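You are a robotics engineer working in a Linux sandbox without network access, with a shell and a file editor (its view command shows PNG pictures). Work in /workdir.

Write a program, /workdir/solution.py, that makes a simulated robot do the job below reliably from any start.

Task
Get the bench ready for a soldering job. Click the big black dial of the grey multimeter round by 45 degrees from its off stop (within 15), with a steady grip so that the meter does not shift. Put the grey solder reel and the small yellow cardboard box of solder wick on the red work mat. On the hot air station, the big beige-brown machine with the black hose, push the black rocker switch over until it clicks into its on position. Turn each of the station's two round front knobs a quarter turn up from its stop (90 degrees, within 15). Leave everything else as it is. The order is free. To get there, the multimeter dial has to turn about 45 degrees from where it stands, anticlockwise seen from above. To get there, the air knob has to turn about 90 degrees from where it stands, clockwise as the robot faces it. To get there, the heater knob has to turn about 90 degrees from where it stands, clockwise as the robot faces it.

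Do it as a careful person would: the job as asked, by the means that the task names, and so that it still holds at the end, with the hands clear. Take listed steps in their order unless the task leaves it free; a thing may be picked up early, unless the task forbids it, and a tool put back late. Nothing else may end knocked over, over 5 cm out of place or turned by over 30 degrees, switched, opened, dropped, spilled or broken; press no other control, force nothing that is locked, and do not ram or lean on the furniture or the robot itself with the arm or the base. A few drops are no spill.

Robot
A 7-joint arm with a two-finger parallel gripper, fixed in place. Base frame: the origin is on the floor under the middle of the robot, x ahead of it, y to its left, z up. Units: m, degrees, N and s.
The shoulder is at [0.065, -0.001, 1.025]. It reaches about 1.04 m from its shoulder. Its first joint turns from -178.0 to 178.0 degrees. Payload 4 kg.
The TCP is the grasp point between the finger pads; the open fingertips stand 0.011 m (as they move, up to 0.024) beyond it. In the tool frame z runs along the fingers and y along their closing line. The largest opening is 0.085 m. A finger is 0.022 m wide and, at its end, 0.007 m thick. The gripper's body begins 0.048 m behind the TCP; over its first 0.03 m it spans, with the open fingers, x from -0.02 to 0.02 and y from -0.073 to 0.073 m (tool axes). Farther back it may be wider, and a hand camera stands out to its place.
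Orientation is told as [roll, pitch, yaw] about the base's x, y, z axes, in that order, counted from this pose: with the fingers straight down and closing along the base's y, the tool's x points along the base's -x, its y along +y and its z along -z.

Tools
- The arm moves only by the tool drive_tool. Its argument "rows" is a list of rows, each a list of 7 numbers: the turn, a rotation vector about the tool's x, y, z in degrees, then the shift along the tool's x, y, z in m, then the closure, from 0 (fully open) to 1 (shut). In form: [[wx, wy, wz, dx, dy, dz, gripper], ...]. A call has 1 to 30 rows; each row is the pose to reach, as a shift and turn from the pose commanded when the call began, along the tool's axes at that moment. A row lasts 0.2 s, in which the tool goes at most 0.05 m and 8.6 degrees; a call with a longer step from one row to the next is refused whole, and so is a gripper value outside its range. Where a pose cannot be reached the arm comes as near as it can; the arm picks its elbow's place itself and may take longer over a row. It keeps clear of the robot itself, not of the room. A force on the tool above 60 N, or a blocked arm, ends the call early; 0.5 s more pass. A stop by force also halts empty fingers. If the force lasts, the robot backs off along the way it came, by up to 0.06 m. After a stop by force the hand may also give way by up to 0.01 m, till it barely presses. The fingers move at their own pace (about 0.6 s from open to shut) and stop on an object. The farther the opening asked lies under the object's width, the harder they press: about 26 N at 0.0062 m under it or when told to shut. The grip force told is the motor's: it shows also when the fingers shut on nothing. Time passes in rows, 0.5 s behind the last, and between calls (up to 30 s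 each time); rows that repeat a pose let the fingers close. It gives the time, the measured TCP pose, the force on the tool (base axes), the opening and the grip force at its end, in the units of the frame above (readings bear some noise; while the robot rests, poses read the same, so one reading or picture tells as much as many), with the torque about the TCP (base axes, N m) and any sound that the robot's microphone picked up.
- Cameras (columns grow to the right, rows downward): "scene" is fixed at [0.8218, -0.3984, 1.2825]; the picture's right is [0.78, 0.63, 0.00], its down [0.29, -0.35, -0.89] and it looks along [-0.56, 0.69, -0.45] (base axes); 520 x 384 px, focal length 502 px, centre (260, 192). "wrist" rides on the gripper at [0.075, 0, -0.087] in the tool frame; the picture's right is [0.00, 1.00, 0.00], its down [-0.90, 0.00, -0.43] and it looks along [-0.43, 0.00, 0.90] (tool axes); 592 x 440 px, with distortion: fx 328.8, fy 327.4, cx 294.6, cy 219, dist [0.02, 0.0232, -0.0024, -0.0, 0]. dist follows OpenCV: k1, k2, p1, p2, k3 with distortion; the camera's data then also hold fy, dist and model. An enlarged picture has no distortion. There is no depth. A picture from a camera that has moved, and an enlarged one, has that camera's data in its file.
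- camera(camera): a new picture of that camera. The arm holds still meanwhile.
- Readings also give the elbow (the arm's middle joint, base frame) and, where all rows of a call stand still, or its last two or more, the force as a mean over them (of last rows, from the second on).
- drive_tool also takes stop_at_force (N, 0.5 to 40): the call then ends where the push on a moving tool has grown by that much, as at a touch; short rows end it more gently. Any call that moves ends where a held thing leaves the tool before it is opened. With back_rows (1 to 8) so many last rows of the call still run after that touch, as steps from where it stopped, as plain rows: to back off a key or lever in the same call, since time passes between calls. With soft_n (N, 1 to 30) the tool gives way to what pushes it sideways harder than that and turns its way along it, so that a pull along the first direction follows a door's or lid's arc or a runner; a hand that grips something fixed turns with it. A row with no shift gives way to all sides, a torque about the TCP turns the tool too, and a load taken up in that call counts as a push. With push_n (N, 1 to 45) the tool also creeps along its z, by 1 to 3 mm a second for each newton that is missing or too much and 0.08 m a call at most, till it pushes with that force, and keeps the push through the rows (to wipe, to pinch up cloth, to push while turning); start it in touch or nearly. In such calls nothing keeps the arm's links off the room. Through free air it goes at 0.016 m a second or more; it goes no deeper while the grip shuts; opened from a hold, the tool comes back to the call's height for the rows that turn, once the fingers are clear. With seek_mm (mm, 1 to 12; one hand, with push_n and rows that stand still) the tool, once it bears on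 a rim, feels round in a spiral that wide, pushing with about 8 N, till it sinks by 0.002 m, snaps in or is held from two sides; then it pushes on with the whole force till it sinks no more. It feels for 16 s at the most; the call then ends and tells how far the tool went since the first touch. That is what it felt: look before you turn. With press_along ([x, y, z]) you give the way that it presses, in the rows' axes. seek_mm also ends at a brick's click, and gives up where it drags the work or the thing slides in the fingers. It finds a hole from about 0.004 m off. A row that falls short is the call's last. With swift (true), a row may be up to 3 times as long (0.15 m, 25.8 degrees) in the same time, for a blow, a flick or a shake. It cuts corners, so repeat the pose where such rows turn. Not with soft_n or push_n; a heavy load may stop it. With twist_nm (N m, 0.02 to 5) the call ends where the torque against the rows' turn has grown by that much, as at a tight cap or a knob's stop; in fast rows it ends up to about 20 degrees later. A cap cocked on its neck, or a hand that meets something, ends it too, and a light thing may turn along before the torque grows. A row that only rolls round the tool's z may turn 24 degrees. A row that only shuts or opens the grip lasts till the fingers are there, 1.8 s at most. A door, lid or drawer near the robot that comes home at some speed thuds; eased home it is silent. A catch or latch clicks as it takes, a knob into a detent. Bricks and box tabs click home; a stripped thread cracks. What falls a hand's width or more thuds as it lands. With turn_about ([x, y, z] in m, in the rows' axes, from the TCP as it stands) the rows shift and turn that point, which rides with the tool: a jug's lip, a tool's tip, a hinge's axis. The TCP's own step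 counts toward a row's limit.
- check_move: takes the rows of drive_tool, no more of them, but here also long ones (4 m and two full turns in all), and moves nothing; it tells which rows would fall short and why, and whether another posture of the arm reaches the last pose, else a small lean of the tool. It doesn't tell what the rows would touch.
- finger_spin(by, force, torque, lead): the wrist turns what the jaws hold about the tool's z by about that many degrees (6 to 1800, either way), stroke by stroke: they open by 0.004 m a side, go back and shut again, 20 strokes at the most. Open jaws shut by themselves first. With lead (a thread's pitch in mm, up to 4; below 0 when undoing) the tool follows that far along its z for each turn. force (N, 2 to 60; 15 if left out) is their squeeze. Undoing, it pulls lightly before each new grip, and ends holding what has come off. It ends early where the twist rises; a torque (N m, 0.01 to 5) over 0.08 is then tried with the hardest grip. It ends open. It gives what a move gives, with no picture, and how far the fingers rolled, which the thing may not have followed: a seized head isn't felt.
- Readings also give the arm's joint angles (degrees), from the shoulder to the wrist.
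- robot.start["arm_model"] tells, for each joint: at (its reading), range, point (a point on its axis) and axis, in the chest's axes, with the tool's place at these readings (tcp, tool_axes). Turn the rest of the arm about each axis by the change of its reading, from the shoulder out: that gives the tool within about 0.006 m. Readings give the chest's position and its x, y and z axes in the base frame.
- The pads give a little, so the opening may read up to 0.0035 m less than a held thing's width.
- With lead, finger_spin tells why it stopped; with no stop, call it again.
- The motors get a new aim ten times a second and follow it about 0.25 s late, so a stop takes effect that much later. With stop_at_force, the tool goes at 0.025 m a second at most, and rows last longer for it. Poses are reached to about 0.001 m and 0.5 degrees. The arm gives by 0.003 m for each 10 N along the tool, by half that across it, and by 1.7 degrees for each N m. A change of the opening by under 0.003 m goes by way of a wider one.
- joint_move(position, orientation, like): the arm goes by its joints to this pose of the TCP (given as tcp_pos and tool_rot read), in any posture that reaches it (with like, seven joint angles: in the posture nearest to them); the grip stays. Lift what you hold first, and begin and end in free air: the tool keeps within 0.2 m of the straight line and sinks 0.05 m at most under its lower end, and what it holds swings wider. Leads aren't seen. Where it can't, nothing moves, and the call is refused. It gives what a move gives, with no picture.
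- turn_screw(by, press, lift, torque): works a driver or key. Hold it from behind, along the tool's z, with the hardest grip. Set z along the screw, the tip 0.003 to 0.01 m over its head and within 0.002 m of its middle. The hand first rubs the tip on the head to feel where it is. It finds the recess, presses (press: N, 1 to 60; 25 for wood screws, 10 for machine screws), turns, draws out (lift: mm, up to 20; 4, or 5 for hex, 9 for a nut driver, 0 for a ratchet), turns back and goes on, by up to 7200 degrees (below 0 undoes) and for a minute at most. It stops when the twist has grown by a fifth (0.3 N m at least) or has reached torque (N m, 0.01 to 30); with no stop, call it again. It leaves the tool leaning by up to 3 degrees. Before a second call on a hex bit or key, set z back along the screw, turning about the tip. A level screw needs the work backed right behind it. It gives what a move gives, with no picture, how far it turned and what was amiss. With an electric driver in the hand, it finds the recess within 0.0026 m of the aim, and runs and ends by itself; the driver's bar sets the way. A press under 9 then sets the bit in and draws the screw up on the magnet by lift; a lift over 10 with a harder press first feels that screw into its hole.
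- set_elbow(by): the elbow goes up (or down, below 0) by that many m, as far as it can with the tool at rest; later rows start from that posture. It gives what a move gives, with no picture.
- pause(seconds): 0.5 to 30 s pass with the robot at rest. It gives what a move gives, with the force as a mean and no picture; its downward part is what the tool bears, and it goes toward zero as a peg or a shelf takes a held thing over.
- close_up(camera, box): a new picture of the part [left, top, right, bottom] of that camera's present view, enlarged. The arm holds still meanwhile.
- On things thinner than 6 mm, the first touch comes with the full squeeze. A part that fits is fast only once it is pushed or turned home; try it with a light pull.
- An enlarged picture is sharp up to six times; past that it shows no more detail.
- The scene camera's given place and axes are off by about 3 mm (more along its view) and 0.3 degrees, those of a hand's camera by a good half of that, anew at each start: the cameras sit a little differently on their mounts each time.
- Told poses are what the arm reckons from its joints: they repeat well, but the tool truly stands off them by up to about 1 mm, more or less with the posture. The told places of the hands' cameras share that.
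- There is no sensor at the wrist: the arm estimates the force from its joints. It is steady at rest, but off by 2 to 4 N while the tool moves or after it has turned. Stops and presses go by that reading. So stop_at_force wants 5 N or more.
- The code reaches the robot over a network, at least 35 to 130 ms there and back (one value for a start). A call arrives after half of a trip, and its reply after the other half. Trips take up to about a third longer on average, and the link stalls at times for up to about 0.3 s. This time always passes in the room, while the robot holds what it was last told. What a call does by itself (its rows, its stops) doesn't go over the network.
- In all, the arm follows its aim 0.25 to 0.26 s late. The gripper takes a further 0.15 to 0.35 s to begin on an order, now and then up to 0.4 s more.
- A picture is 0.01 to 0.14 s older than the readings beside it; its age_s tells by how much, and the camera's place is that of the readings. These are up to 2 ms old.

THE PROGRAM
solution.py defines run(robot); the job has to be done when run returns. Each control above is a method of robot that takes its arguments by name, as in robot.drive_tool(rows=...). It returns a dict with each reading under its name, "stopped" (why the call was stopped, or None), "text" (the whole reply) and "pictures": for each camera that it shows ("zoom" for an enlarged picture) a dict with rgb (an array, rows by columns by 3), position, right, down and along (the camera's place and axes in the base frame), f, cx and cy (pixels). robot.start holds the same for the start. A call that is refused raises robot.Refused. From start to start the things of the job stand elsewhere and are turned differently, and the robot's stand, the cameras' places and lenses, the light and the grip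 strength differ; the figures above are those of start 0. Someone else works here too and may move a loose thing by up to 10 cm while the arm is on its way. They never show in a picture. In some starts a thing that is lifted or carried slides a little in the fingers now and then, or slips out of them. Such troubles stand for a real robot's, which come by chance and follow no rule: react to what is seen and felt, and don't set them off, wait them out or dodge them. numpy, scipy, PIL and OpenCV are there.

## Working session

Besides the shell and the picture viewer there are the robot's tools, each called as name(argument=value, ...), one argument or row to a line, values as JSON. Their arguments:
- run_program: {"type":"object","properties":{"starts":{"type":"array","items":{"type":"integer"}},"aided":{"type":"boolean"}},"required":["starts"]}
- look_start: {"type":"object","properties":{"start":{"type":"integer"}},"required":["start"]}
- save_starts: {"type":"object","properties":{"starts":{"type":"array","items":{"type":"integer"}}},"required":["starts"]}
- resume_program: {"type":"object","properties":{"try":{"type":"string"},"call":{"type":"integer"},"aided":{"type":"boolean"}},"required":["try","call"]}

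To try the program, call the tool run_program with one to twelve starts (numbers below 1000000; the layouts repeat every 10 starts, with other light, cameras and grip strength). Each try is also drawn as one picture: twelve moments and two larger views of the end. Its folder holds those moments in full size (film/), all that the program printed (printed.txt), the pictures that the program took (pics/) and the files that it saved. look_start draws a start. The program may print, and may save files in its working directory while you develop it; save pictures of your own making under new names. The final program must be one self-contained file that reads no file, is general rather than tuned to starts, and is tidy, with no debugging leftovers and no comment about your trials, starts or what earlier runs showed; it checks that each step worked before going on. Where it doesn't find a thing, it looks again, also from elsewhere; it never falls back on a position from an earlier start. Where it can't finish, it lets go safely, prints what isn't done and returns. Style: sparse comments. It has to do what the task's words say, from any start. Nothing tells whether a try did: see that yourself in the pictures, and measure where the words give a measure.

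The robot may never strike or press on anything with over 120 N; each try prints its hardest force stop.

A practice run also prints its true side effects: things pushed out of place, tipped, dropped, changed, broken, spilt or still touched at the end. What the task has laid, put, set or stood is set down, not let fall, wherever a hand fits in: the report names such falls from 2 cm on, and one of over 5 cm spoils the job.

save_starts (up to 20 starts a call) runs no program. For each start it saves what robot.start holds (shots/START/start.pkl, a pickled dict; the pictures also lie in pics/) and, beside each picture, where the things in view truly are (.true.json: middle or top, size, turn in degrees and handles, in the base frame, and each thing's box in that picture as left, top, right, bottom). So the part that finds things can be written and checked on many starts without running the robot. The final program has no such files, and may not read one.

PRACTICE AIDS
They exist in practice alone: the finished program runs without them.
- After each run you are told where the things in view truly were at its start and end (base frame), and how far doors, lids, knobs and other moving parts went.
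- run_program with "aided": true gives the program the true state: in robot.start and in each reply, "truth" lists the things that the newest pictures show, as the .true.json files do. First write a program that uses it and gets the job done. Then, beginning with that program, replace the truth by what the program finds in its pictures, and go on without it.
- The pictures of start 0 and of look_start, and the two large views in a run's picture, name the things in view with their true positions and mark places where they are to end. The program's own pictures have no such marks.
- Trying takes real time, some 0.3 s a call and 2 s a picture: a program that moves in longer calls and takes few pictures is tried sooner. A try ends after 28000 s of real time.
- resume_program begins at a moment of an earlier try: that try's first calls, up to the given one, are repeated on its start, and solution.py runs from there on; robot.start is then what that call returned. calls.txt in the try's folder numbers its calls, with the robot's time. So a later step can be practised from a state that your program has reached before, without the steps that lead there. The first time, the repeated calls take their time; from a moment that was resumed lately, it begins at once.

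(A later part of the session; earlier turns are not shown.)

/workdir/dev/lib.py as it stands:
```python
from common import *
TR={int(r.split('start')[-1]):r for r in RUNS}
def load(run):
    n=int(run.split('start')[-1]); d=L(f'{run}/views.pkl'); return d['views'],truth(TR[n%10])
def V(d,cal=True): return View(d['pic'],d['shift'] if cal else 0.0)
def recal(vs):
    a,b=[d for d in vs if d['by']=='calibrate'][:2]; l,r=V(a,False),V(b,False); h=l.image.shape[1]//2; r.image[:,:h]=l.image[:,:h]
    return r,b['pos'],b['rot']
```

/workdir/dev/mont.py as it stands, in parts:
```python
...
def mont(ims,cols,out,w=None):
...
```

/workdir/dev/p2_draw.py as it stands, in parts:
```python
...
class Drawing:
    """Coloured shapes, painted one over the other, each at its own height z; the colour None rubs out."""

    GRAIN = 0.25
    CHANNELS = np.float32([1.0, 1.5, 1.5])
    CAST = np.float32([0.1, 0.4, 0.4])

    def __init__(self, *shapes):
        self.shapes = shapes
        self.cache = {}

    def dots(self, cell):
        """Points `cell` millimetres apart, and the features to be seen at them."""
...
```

```bash
cd /workdir && grep -h "^turn\|^knob" runs/010_start2/log.txt | tr '\n' ';' | sed 's/np.float32//g'; echo; grep -h "^bench\|^mount" runs/010*/log.txt | cut -c1-40 | tr '\n' ';'; echo; grep -h "^still" runs/010*/log.txt | awk '{print $3, $NF}' | tr '\n' ';'; echo; grep -h "^lamps" runs/010*/log.txt | tr '\n' ';'; echo; grep -B3 -A8 "left the tool" runs/010_start2/log.txt | cut -c1-150 | sed 's/J \[[^]]*\]//; s/  */ /g'; cd dev; python3 - <<'E'
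from lib import *
ims=[]
for r in ('010_start2','010_start1'):
    vs,T=load('/workdir/runs/'+r); ims+=[d['pic']['rgb'][...,::-1] for d in vs if d['by']=='read_knob'][:5]
mont(ims[:8],4,'/workdir/pics/m.png',330)
E
```

```text
turn (2, (0.74033594));turn (45, (0.75481725));turn (119, (0.68924254));knob air knob 0;turn (29, (0.6818794));knob air knob 91.0;turn (124, (0.7274105));knob heater knob 0;turn (252, (0.5853539));turn (253, (0.58758444));turn (252, (0.58960205));
mount [-0.5 -2.6 -2.7] 0.73911452293396;bench 0.7603777482118023;mount [ 2.9 -0.5 -2.8] 0.809079885482788;bench 0.7606777482118023;mount [-1.4 -0.8  1.7] 0.847724914550781;bench 0.7608777482118023;mount [ 2.8  0.9 -1.9] 0.836999773979187;bench 0.7608777482118023;mount [ 0.1 -0.4  3.6] 0.792170166969299;bench 0.7607777482118023;
wick 0.84;wick 0.79;reel 0.90;reel 0.87;reel 0.92;reel 0.90;reel 0.89;reel 0.87;wick 0.95;wick 0.93;reel 0.93;reel 0.90;wick 0.75;wick 0.74;wick 0.60;wick 0.64;reel 0.92;reel 0.87;reel None;reel 0.92;reel 0.89;wick 0.82;wick 0.64;
lamps False;lamps True;lamps False;lamps True;lamps False;lamps True;lamps False;lamps True;lamps False;lamps True;
still solder reel [0.268 0.3639 0.7977] yaw 23.5 s 0.90
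 64.7 [0.2691, 0.3648, 0.7911] [0.1, 0.0, 20.9] F [3.8, -1.9, -0.4] w 0.0384 
 66.3 [0.2698, 0.3653, 0.8349] [0.1, -0.1, 20.9] F [1.9, -1.6, -1.9] w 0.0384 
 69.2 [0.3764, 0.2523, 0.8328] [-0.1, 0.1, -0.3] F [3.9, -0.4, -1.2] w 0.0 stopped in row 12: the hel
 70.0 [0.3755, 0.2531, 0.8329] [0.0, 0.2, -0.2] F [3.9, -0.3, -1.6] w 0.0 
 71.6 [0.3755, 0.2531, 0.833] [0.0, 0.2, -0.2] F [3.9, -0.3, -1.7] w 0.0648 
 73.2 [0.3758, 0.2533, 0.8831] [0.0, 0.2, -0.2] F [1.1, -1.4, -1.6] w 0.0648 
 75.3 [0.3748, 0.2521, 1.0998] [0.0, 0.1, -0.2] F [2.9, -2.0, -1.0] w 0.0648 
 76.5 [0.3748, 0.2521, 1.0997] [0.0, 0.2, -0.2] F [2.9, -2.1, -0.8] w 0.0847 
 77.6 [0.3767, 0.252, 1.0999] [0.0, 0.1, 8.5] F [2.2, -2.8, -0.7] w 0.0847 
view 14 overlook
overlook solder reel [0.336 0.2943 0.7977] yaw 0.7 s 0.88
```

View /workdir/pics/m.png

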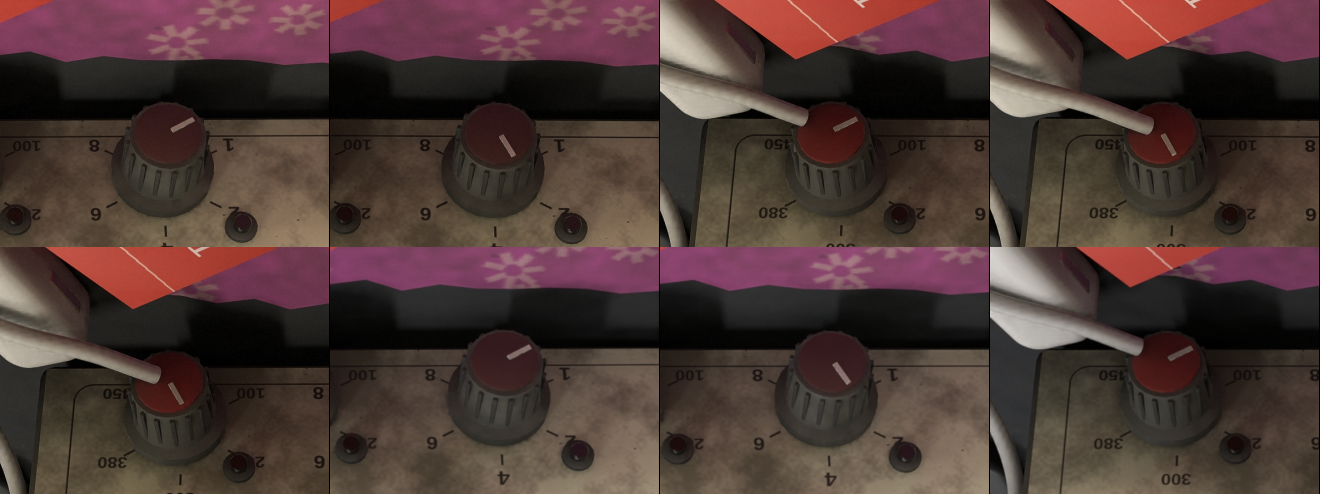

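```bash
cd /workdir/dev; wc -l p*.py debug.py; cat build.sh; cat p1_core.py
```

```text
  189 p1_core.py
  177 p2_draw.py
  105 p3_arm.py
  394 p4_job.py
   37 debug.py
  902 total
#!/bin/bash
cd /workdir/dev; cat p1_core.py p2_draw.py p3_arm.py p4_job.py > ../solution.py
[ "$1" = final ] || cat debug.py >> ../solution.py
python3 -c "import ast;ast.parse(open('/workdir/solution.py').read())"
"""Get the bench ready for soldering: reel and wick on the mat, meter dial turned, hot air station set and on.

Things are found with the wrist camera by fitting small coloured drawings of them to its pictures.
Lengths are in metres (millimetres in the drawings), angles in degrees.
"""
from collections import namedtuple

import cv2
import numpy as np
from scipy.optimize import minimize
from scipy.spatial.transform import Rotation

UP = np.array([0.0, 0.0, 1.0])
LEVEL = np.eye(3)[:2]
FINGERS_DOWN = np.diag([-1.0, 1.0, -1.0])
FULL_OPENING = 0.0853
FINGER_HALF_WIDTH = 0.011
# An open finger's rounded end as it shows in pictures: half its width, its inner and outer y, and its z.
PAD_OUTLINE = 0.0093, 0.042, 0.049, 0.0108

Pose = namedtuple("Pose", "place axes score")


class Failed(Exception):
    """A step did not work."""


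# ---------------------------------------------------------------- geometry

def unit(v):
    return np.asarray(v, float) / np.linalg.norm(v)


def about(axis, angle):
    return Rotation.from_rotvec(unit(axis) * angle, degrees=True).as_matrix()


def heading(yaw):
    return about(UP, yaw)[:, 0]


def bearing(v):
    return np.degrees(np.arctan2(v[1], v[0]))


def wrap(angle, period=360):
    return (angle + period / 2) % period - period / 2


def at_height(p, z):
    return np.array([p[0], p[1], z])


def apart(p, q):
    return np.linalg.norm((p - q)[:2])


def pointing(yaw, lean=0):
    """Tool axes with the fingers down, leant towards the heading `yaw`; the camera is on the other side."""
    return about(UP, yaw) @ about([0, 1, 0], -lean) @ FINGERS_DOWN


def upright(yaw):
    """Axes (right, up, out) of a vertical face that is looked at along the heading `yaw`."""
    return np.column_stack([heading(yaw - 90), UP, -heading(yaw)])


def fingertip(opening):
    """How far the fingertips stand beyond the TCP."""
    link = 0.0572
    return 0.024 - link + np.sqrt(link ** 2 - (opening / 2 - 0.0053) ** 2)


def grid(reach, step):
    line = np.arange(-round(reach / step), round(reach / step) + 1) * step
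    return np.stack([*np.meshgrid(line, line), np.zeros((len(line),) * 2)], -1)


# ---------------------------------------------------------------- pictures

def features(rgb):
    """Log brightness and two log colour ratios, in which exposure and colour cast are mere offsets."""
    r, g, b = np.moveaxis(np.log(np.asarray(rgb, np.float32) + 12), -1, 0)
    return np.stack([(r + g + b) / 3, r - g, g - b], -1)


def blur(image, sigma):
    return cv2.GaussianBlur(image, (0, 0), sigma)


class View:
    """A picture with its camera."""

    def __init__(self, picture, shift=0.0):
        self.image = features(picture["rgb"])
        self.position = np.asarray(picture["position"]) + shift
        self.axes = np.column_stack([picture["right"], picture["down"], picture["along"]])
        self.focal = picture["f"], picture.get("fy", picture["f"])
        self.centre = picture["cx"], picture["cy"]
        self.lens = [float(k) for k in picture.get("dist", [0] * 4)][:4]
        self.blurred = {}

    def pixels(self, points):
        local = (np.asarray(points, np.float32) - np.float32(self.position)) @ np.float32(self.axes)
        depth = np.maximum(local[..., 2], 1e-3)
        x, y = np.clip(local[..., 0] / depth, -2, 2), np.clip(local[..., 1] / depth, -2, 2)
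        if any(self.lens):
            k1, k2, p1, p2 = self.lens
            r2 = x * x + y * y
            radial = 1 + r2 * (k1 + k2 * r2)
            x, y = (x * radial + 2 * p1 * x * y + p2 * (r2 + 2 * x * x),
                    y * radial + 2 * p2 * x * y + p1 * (r2 + 2 * y * y))
        return self.centre[0] + self.focal[0] * x, self.centre[1] + self.focal[1] * y

    def offside(self, points):
        """How far points lie from the middle of the part above the fingers: 1 at its rim, inf out of the picture."""
        u, v = self.pixels(points)
        u, v = u / self.image.shape[1], v / self.image.shape[0]
        inside = (np.abs(u - 0.5) < 0.49) & (np.abs(v - 0.5) < 0.49)
        return np.where(inside, np.abs(v / 0.29 - 1), np.inf)

    def aim(self, z):
        """Where the camera's axis meets the height z."""
        return self.position + self.axes[:, 2] * (z - self.position[2]) / self.axes[2, 2]

    def scale(self, point):
        """Pixels to the metre at this point."""
        return self.focal[0] / max((point - self.position) @ self.axes[:, 2], 0.05)

    def sample(self, points, sigma=0.5):
        """Features at a 2-D array of points, from the picture blurred by `sigma` pixels."""
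        sigma = max(round(sigma * 2) / 2, 0.5)
        if sigma not in self.blurred:
            self.blurred[sigma] = blur(self.image, sigma)
        u, v = self.pixels(points)
        return cv2.remap(self.blurred[sigma], np.float32(u - 0.5), np.float32(v - 0.5), cv2.INTER_LINEAR,
                         borderMode=cv2.BORDER_REPLICATE)


def simplex_peak(score, steps):
    """Climbs from zero to the nearest maximum of `score`; `steps` sets the scale of each argument."""
    steps = np.asarray(steps, float)
    start = np.vstack([np.zeros(len(steps)), np.eye(len(steps))])
    best = minimize(lambda x: -score(x * steps), start[0], method="Nelder-Mead",
                    options={"initial_simplex": start, "xatol": 0.02, "fatol": 1e-4})
    return best.x * steps, -best.fun


def best_views(views, points):
    """For each point, the index of the view that shows it best, or -1."""
    offside = np.array([view.offside(points) for view in views])
    return np.where(np.isfinite(offside.min(0)), offside.argmin(0), -1)


def bench_height(views):
    """The height of the plane on which neighbouring views agree best."""
    def discord(z):
        misfits = []
        for first, second in zip(views, views[1:]):
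            points = first.aim(z) + grid(1, 0.01) * (first.position[2] - z)
            shared = (first.offside(points) < 1) & (second.offside(points) < 1)
            if shared.any():
                change = (first.sample(points, 1) - second.sample(points, 1))[shared]
                misfits.append(np.linalg.norm((change - np.median(change, 0))[:, 1:], axis=1))
        return np.minimum(np.concatenate(misfits), 0.2).mean() if misfits else np.inf

    rough = min(np.arange(0.55, 0.92, 0.01), key=discord)
    return min(rough + np.arange(-0.01, 0.0101, 0.001), key=discord)


def mount_error(view, pos, rot):
    """The camera's true place less its told one, in tool axes, from the outline of the open fingers."""
    half, gap, back, tip = PAD_OUTLINE
    outline = [((half, gap + 0.001, tip), (half, back - 0.001, tip), (1, 0, 1)),
               ((0.003 - half, gap, tip), (half - 0.003, gap, tip), (0, -1, 0)),
               ((-half, gap, tip - 0.004), (-half, gap, tip - 0.025), (-1, -1, 0))]
    edge = np.vstack([np.linspace(a, b, 12) * (1, side, 1) for a, b, _ in outline for side in (1, -1)])
    outward = np.vstack([np.tile(unit(n) * (1, side, 1), (12, 1)) for _, _, n in outline for side in (1, -1)])

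    def contrast(errors):
        points = pos + (edge - errors.reshape(-1, 1, 3)) @ rot.T
        step = 0.0005 * outward @ rot.T
        return (view.sample(points + step, 1) - view.sample(points - step, 1)).sum(2).mean(1)

    line = np.arange(-0.007, 0.0071, 0.0005)
    errors = np.stack(np.meshgrid(line, line, line), -1).reshape(-1, 3)
    rough = errors[contrast(errors).argmax()]
    fine, strength = simplex_peak(lambda e: contrast(rough + e)[0], [0.0003] * 3)
    return rough + fine, strength
```

```bash
cd /workdir/dev; cat p2_draw.py
```

```text
# ---------------------------------------------------------------- drawings

def block(x, y, width, height, z, colour):
    return x, y, width, height, z, colour, 12


def disc(x, y, diameter, z, colour):
    return x, y, diameter, diameter, z, colour, 2


class Drawing:
    """Coloured shapes, painted one over the other, each at its own height z; the colour None rubs out."""

    GRAIN = 0.25
    CHANNELS = np.float32([1.0, 1.5, 1.5])
    CAST = np.float32([0.1, 0.4, 0.4])

    def __init__(self, *shapes):
        self.shapes = shapes
        self.cache = {}

    def dots(self, cell):
        """Points `cell` millimetres apart, and the features to be seen at them."""
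        if cell not in self.cache:
            x0, y0, width, height = self.shapes[0][:4]
            x, y = np.meshgrid(x0 + np.arange(-width / 2, width / 2 + 0.01, self.GRAIN),
                               y0 + np.arange(-height / 2, height / 2 + 0.01, self.GRAIN))
            paint, z = np.zeros((*x.shape, 4), np.float32), np.zeros(x.shape)
            for cx, cy, w, h, level, colour, power in self.shapes:
                inside = np.abs(2 * (x - cx) / w) ** power + np.abs(2 * (y - cy) / h) ** power <= 1
                paint[inside], z[inside] = (*features(colour), 1) if colour else 0, level
            soft = blur(paint, cell / 2 / self.GRAIN)
            stride = round(cell / self.GRAIN)
            keep = np.zeros(x.shape, bool)
            keep[(len(x) - 1) // 2 % stride::stride, (len(x.T) - 1) // 2 % stride::stride] = True
            keep &= soft[..., 3] > 0.7
            self.cache[cell] = np.stack([x, y, z], -1)[keep] / 1000, soft[keep, :3] / soft[keep, 3:]
        return self.cache[cell]

    def score(self, view, places, axes, cell):
        """Concordance (1 at best) of the picture with the drawing put at each of the places."""
        points, colours = self.dots(cell)
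        places = np.float32(places).reshape(-1, 1, 3)
        sigma = cell / 2000 * view.scale(places.mean((0, 1)))
        seen = view.sample(places + np.float32(points @ axes.T), sigma) * self.CHANNELS
        drawn = colours * self.CHANNELS
        level = np.einsum("pdc->pc", seen) / len(points)
        cast = (level - drawn.mean(0)) ** 2 @ self.CAST
        drawn = (drawn - drawn.mean(0)).ravel()
        seen = seen.reshape(len(places), -1)
        spread = np.einsum("pd,pd->p", seen, seen) / len(points) - (level ** 2).sum(1)
        return 2 * (seen @ drawn) / (len(points) * (spread + cast) + drawn @ drawn)

    def search(self, views, places, turns, cell):
        """The best few matches among all places and axes; each place is judged in the view that shows it best."""
        places = places.reshape(-1, 3)
        chosen = best_views(views, places)
        scores = np.zeros((len(turns), len(places)))
        for k, view in enumerate(views):
            own = np.flatnonzero(chosen == k)
            for first in range(0, len(own), 500):
                part = own[first:first + 500]
                scores[:, part] = [self.score(view, places[part], axes, cell) for axes in turns]
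        best, found = scores.max(0), []
        while len(found) < 5 and best.max() > 0:
            i = best.argmax()
            rough = Pose(places[i], turns[scores[:, i].argmax()], best[i])
            found.append(self.refine([views[chosen[i]]], rough, [cell / 2], LEVEL))
            best[np.linalg.norm(places - places[i], axis=1) < 0.03] = 0
        return sorted(found, key=lambda pose: -pose.score)

    def refine(self, views, pose, cells, shifts=np.eye(3), axis=UP):
        """Fits the pose to the views by shifts along `shifts` and a turn about `axis`, from coarse to fine."""
        for cell in cells:
            def moved(x):
                return pose.place + x[1:] @ shifts, about(axis, x[0]) @ pose.axes

            def score(x):
                return np.mean([self.score(view, *moved(x), cell) for view in views])

            x, best = simplex_peak(score, [3] + [cell / 1500] * len(shifts))
            pose = Pose(*moved(x), best)
        return pose

    def turn(self, views, place, axes, cell):
        """How far the drawing stands turned anticlockwise about its own z, and how well it then matches."""
        places = place + grid(0.0015, 0.0005) @ axes.T
        scores = [np.mean([self.score(view, places, axes @ about(UP, angle), cell).max() for view in views])
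                  for angle in range(360)]
        return int(np.argmax(scores)), max(scores)


WOOD, SALMON = (150, 115, 72), (160, 85, 72)
WHITE, BLACK, CHARCOAL, ORANGE = (205, 198, 180), (14, 13, 12), (62, 60, 58), (230, 115, 55)
BEIGE, BROWN, KNOB_GREY, PLASTIC = (85, 67, 49), (52, 38, 28), (42, 36, 30), (30, 21, 18)

# height: of the drawing's origin over the bench; cell: the grain of the search; least: the score that confirms it.
Thing = namedtuple("Thing", "name drawing height turns cell least size", defaults=[None])

REEL = Thing("solder reel",
             Drawing(disc(0, 0, 41, 0, WOOD), disc(0, 0, 39, 0, (74, 70, 68)), disc(0, 0, 15.5, 0, BLACK)),
             0.037, [np.eye(3)], 5, 0.7, (0.039, 0.039))
WICK = Thing("solder wick box",
             Drawing(block(0, 0, 43, 53, 0, WOOD), block(0, 0, 40, 50, 0, WHITE),
                     block(-4.7, 0.5, 27.5, 45.5, 0, (180, 160, 40)), block(13.5, 0.5, 6.5, 45.5, 0, (85, 80, 75))),
             0.018, [about(UP, yaw) for yaw in range(0, 360, 30)], 6, 0.65, (0.040, 0.050))

# The meter's face, from the middle of the dial's disc, with x towards the off stop.
METER = Thing("multimeter",
              Drawing(block(15, 0, 128, 72, -4, (50, 50, 48)), block(15, 0, 120, 61, -3, (120, 127, 117)),
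                      disc(0, 0, 37, 0, CHARCOAL), block(54.5, 0, 28, 47, -2, (220, 205, 165)),
                      block(29, 20, 8.5, 10, 1, ORANGE), block(29, -20, 8.5, 10, 1, ORANGE),
                      block(-40, -20, 20, 10, 5, (150, 60, 62)), block(-40, 0, 20, 10, 5, CHARCOAL)),
              0.040, [about(UP, yaw) for yaw in range(0, 360, 20)], 10, 0.62)
DIAL_BAR = Drawing(block(0, 0, 34, 6, 9, CHARCOAL), block(13, 0, 7, 1.5, 9, (230, 228, 220)))
BAR_WIDTH = 0.008

# The station's front, from where the heater knob's axis meets it, with x to the right, y up and z out.
# strokes: the range of the hand's roll in which it keeps clear of what lies beside the knob.
Knob = namedtuple("Knob", "name place colour strokes")
AIR = Knob("air knob", np.array([-0.0535, 0, 0]), (70, 36, 30), (-15, 15))
HEATER = Knob("heater knob", np.zeros(3), (105, 30, 22), (-37, -14))
KNOB_LENGTH, KNOB_WIDTH = 0.019, 0.019
ROCKER_TOP = np.array([-0.0015, 0.067, 0.010])
LAMPS = np.array([[-0.016, 0.0145, 0.002], [-0.0735, 0.015, 0.002]])
STATION = Thing("hot air station",
                Drawing(block(-28, 47, 120, 120, 0, BEIGE), block(-54.5, 96, 40, 21, 2, PLASTIC),
                        block(-58.5, 49.5, 24.5, 23.5, 0, PLASTIC), block(-2, 58, 29, 28, 0.5, PLASTIC),
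                        block(-27.5, 39, 15, 19, 1, BROWN), block(-22.5, 54, 12, 15, 2, BROWN),
                        block(19.5, 52.5, 13, 12, 1.5, BROWN),
                        disc(0, -0.5, 27, 1, KNOB_GREY), disc(-53.5, -0.5, 27, 1, KNOB_GREY),
                        block(0, -9, 44, 16, 0, None), block(-53.5, -9, 44, 16, 0, None),
                        disc(0, 0.5, 19, 19, KNOB_GREY), disc(-53.5, 0.5, 19, 19, KNOB_GREY),
                        disc(0, 0, 16, 19, HEATER.colour), disc(-53.5, 0, 16, 19, AIR.colour)),
                0.024, [upright(yaw) for yaw in range(-60, 121, 15)], 10, 0.6)


def cap_of(knob):
    return Drawing(disc(0, 0, 19.5, 0, KNOB_GREY), disc(0, 0, 16, 0, knob.colour),
                   block(0, 4, 1.4, 6.5, 1.2, (140, 120, 105)))


class Mat:
    """The bare part of the red mat; `room` is each point's distance from its rim."""

    STEP = 0.003

    def __init__(self, views, z):
        self.points = grid(0.9, self.STEP) + z * UP
        chosen = best_views(views, self.points)
        top = np.zeros((*chosen.shape, 2), np.float32)
        for k, view in enumerate(views):
            top[chosen == k] = view.sample(self.points, 1)[chosen == k, 1:]
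        self.colour = features(SALMON)[1:]
        for tolerance in (0.22, 0.13):
            alike = np.linalg.norm(top - self.colour, axis=2) < tolerance
            self.room = cv2.distanceTransform(np.uint8(alike), cv2.DIST_L2, 5) * self.STEP
            self.colour = np.median(top[self.room >= 0.7 * self.room.max()], 0)
        self.middle = self.points.reshape(-1, 3)[self.room.argmax()]

    def surrounds(self, view, place):
        """Whether the view shows the mat's colour on every side of a thing that stands at `place`."""
        ring = [[at_height(place, self.middle[2]) + radius * heading(yaw) for radius in np.arange(0.026, 0.047, 0.002)]
                for yaw in range(0, 360, 15)]
        alike = np.linalg.norm(view.sample(np.array(ring))[..., 1:] - self.colour, axis=2) < 0.2
        return alike.any(1).mean() > 0.8

    def room_at(self, place):
        return self.room.ravel()[np.linalg.norm((self.points - place)[..., :2], axis=2).argmin()]

    def spots(self):
        """Two places side by side in the middle of the bare part."""
        roomy = self.points[self.room > 0.03]
        along = np.linalg.eigh(np.cov(roomy.T))[1][:, -1]
        return [roomy.mean(0) + side * 0.04 * along for side in (-1, 1)]
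```

```bash
cd /workdir/dev; cat p3_arm.py
```

```text
# ---------------------------------------------------------------- arm

class Arm:
    """The robot's moves and pictures, in the base frame."""

    def __init__(self, robot):
        self.robot = robot
        self.closure = 0.0
        self.note(robot.start)
        self.base = np.add(robot.start["chest position"], robot.start["arm_model"]["point"][0])
        self.safe_height = robot.start["chest position"][2] + 0.075
        self.first_view, self.first_pos, self.first_rot = View(robot.start["pictures"]["wrist"]), self.pos, self.rot
        self.mount_error = np.zeros(3)

    def note(self, reply):
        self.pos = np.array(reply["tcp_pos"], float)
        self.rot = Rotation.from_euler("xyz", reply["tool_rot"], degrees=True).as_matrix() @ FINGERS_DOWN
        self.opening = reply["opening"]
        return reply

    def azimuth(self, place):
        return bearing(place - self.base)

    def wrist_roll(self, place, yaw):
        """The last joint's angle with the fingers down over `place`; at ±180 the camera is on the robot's side."""
        return wrap(yaw - self.azimuth(place) - 180)

    def follow(self, poses, **options):
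        """Drives through the poses, one to a row; returns the last reply."""
        for first in range(0, len(poses), 30):
            rows = [[*Rotation.from_matrix(self.rot.T @ rot).as_rotvec(degrees=True).tolist(),
                     *(self.rot.T @ (pos - self.pos)).tolist(), self.closure] for pos, rot in poses[first:first + 30]]
            reply = self.note(self.robot.drive_tool(rows=rows, **options))
            if reply["stopped"]:
                break
        return reply

    def line(self, pos, rot, step):
        turn = Rotation.from_matrix(self.rot.T @ rot).as_rotvec()
        count = int(max(np.linalg.norm(pos - self.pos) / step, np.degrees(np.linalg.norm(turn)) / 7)) + 1
        return [(self.pos + share * (pos - self.pos), self.rot @ Rotation.from_rotvec(share * turn).as_matrix())
                for share in np.arange(1, count + 1) / count]

    def move(self, pos, rot=None, step=0.035):
        reply = self.follow(self.line(pos, self.rot if rot is None else rot, step))
        if reply["stopped"] or np.linalg.norm(pos - self.pos) > 0.008:
            raise Failed(f"a move fell short ({reply['stopped'] or 'out of reach'})")

    def feel(self, pos, force, step=0.004):
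        """Moves slowly until something is touched; returns the reply."""
        return self.follow(self.line(pos, self.rot, step), stop_at_force=force)

    def swing(self, centre, axis, angle):
        """Turns the tool about a line."""
        count = int(abs(angle) / 3.5) + 1
        turns = [about(axis, angle * k / count) for k in range(1, count + 1)]
        reply = self.follow([(centre + turn @ (self.pos - centre), turn @ self.rot) for turn in turns])
        if reply["stopped"]:
            raise Failed(f"a turn fell short ({reply['stopped']})")

    def grip(self, width):
        self.closure = float(np.clip(1 - width / FULL_OPENING, 0, 1))
        self.follow([(self.pos, self.rot)])

    def above(self, place):
        """The place at the safe height, drawn in to where the arm reaches it with the fingers down."""
        return at_height(self.base + (place - self.base) * min(1, 0.55 / apart(place, self.base)), self.safe_height)

    def rise(self):
        if self.pos[2] < self.safe_height - 0.01:
            self.move(self.above(self.pos))

    def travel(self, pos, rot, posture=None):
        """Up to the safe height, across by the joints, and down."""
        if posture is None:
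            posture = [self.azimuth(pos), 25, 0, 85, 0, 70, self.wrist_roll(pos, bearing(-rot[:, 0]))]
        self.rise()
        reply = self.note(self.robot.joint_move(
            position=self.above(pos).tolist(),
            orientation=Rotation.from_matrix(rot @ FINGERS_DOWN).as_euler("xyz", degrees=True).tolist(),
            like=[float(angle) for angle in posture]))
        if reply["stopped"]:
            raise Failed(f"a move fell short ({reply['stopped']})")
        if pos[2] < self.safe_height - 0.005:
            self.move(pos, rot)

    def facing(self, target, distance, rot):
        """The TCP's place from which the camera has `target` straight ahead at that distance."""
        ahead = self.first_view.position + distance * self.first_view.axes[:, 2]
        return target - rot @ self.first_rot.T @ (ahead - self.first_pos)

    def look(self):
        picture = self.robot.camera(camera="wrist")["pictures"]["wrist"]
        return View(picture, self.rot @ self.mount_error)

    def zoom(self, target, radius):
        point = self.first_pos + self.first_rot @ self.rot.T @ (target - self.pos)
        size = np.array(self.first_view.image.shape[1::-1])
        half = np.minimum(max(radius * self.first_view.scale(point), 37) * np.array([4 / 3, 1]), size / 2)
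        middle = np.clip(self.first_view.pixels(point), half, size - half)
        box = [int(edge) for edge in (*(middle - half), *(middle + half))]
        picture = self.robot.close_up(camera="wrist", box=box)["pictures"]["zoom"]
        return View(picture, self.rot @ self.mount_error)
```

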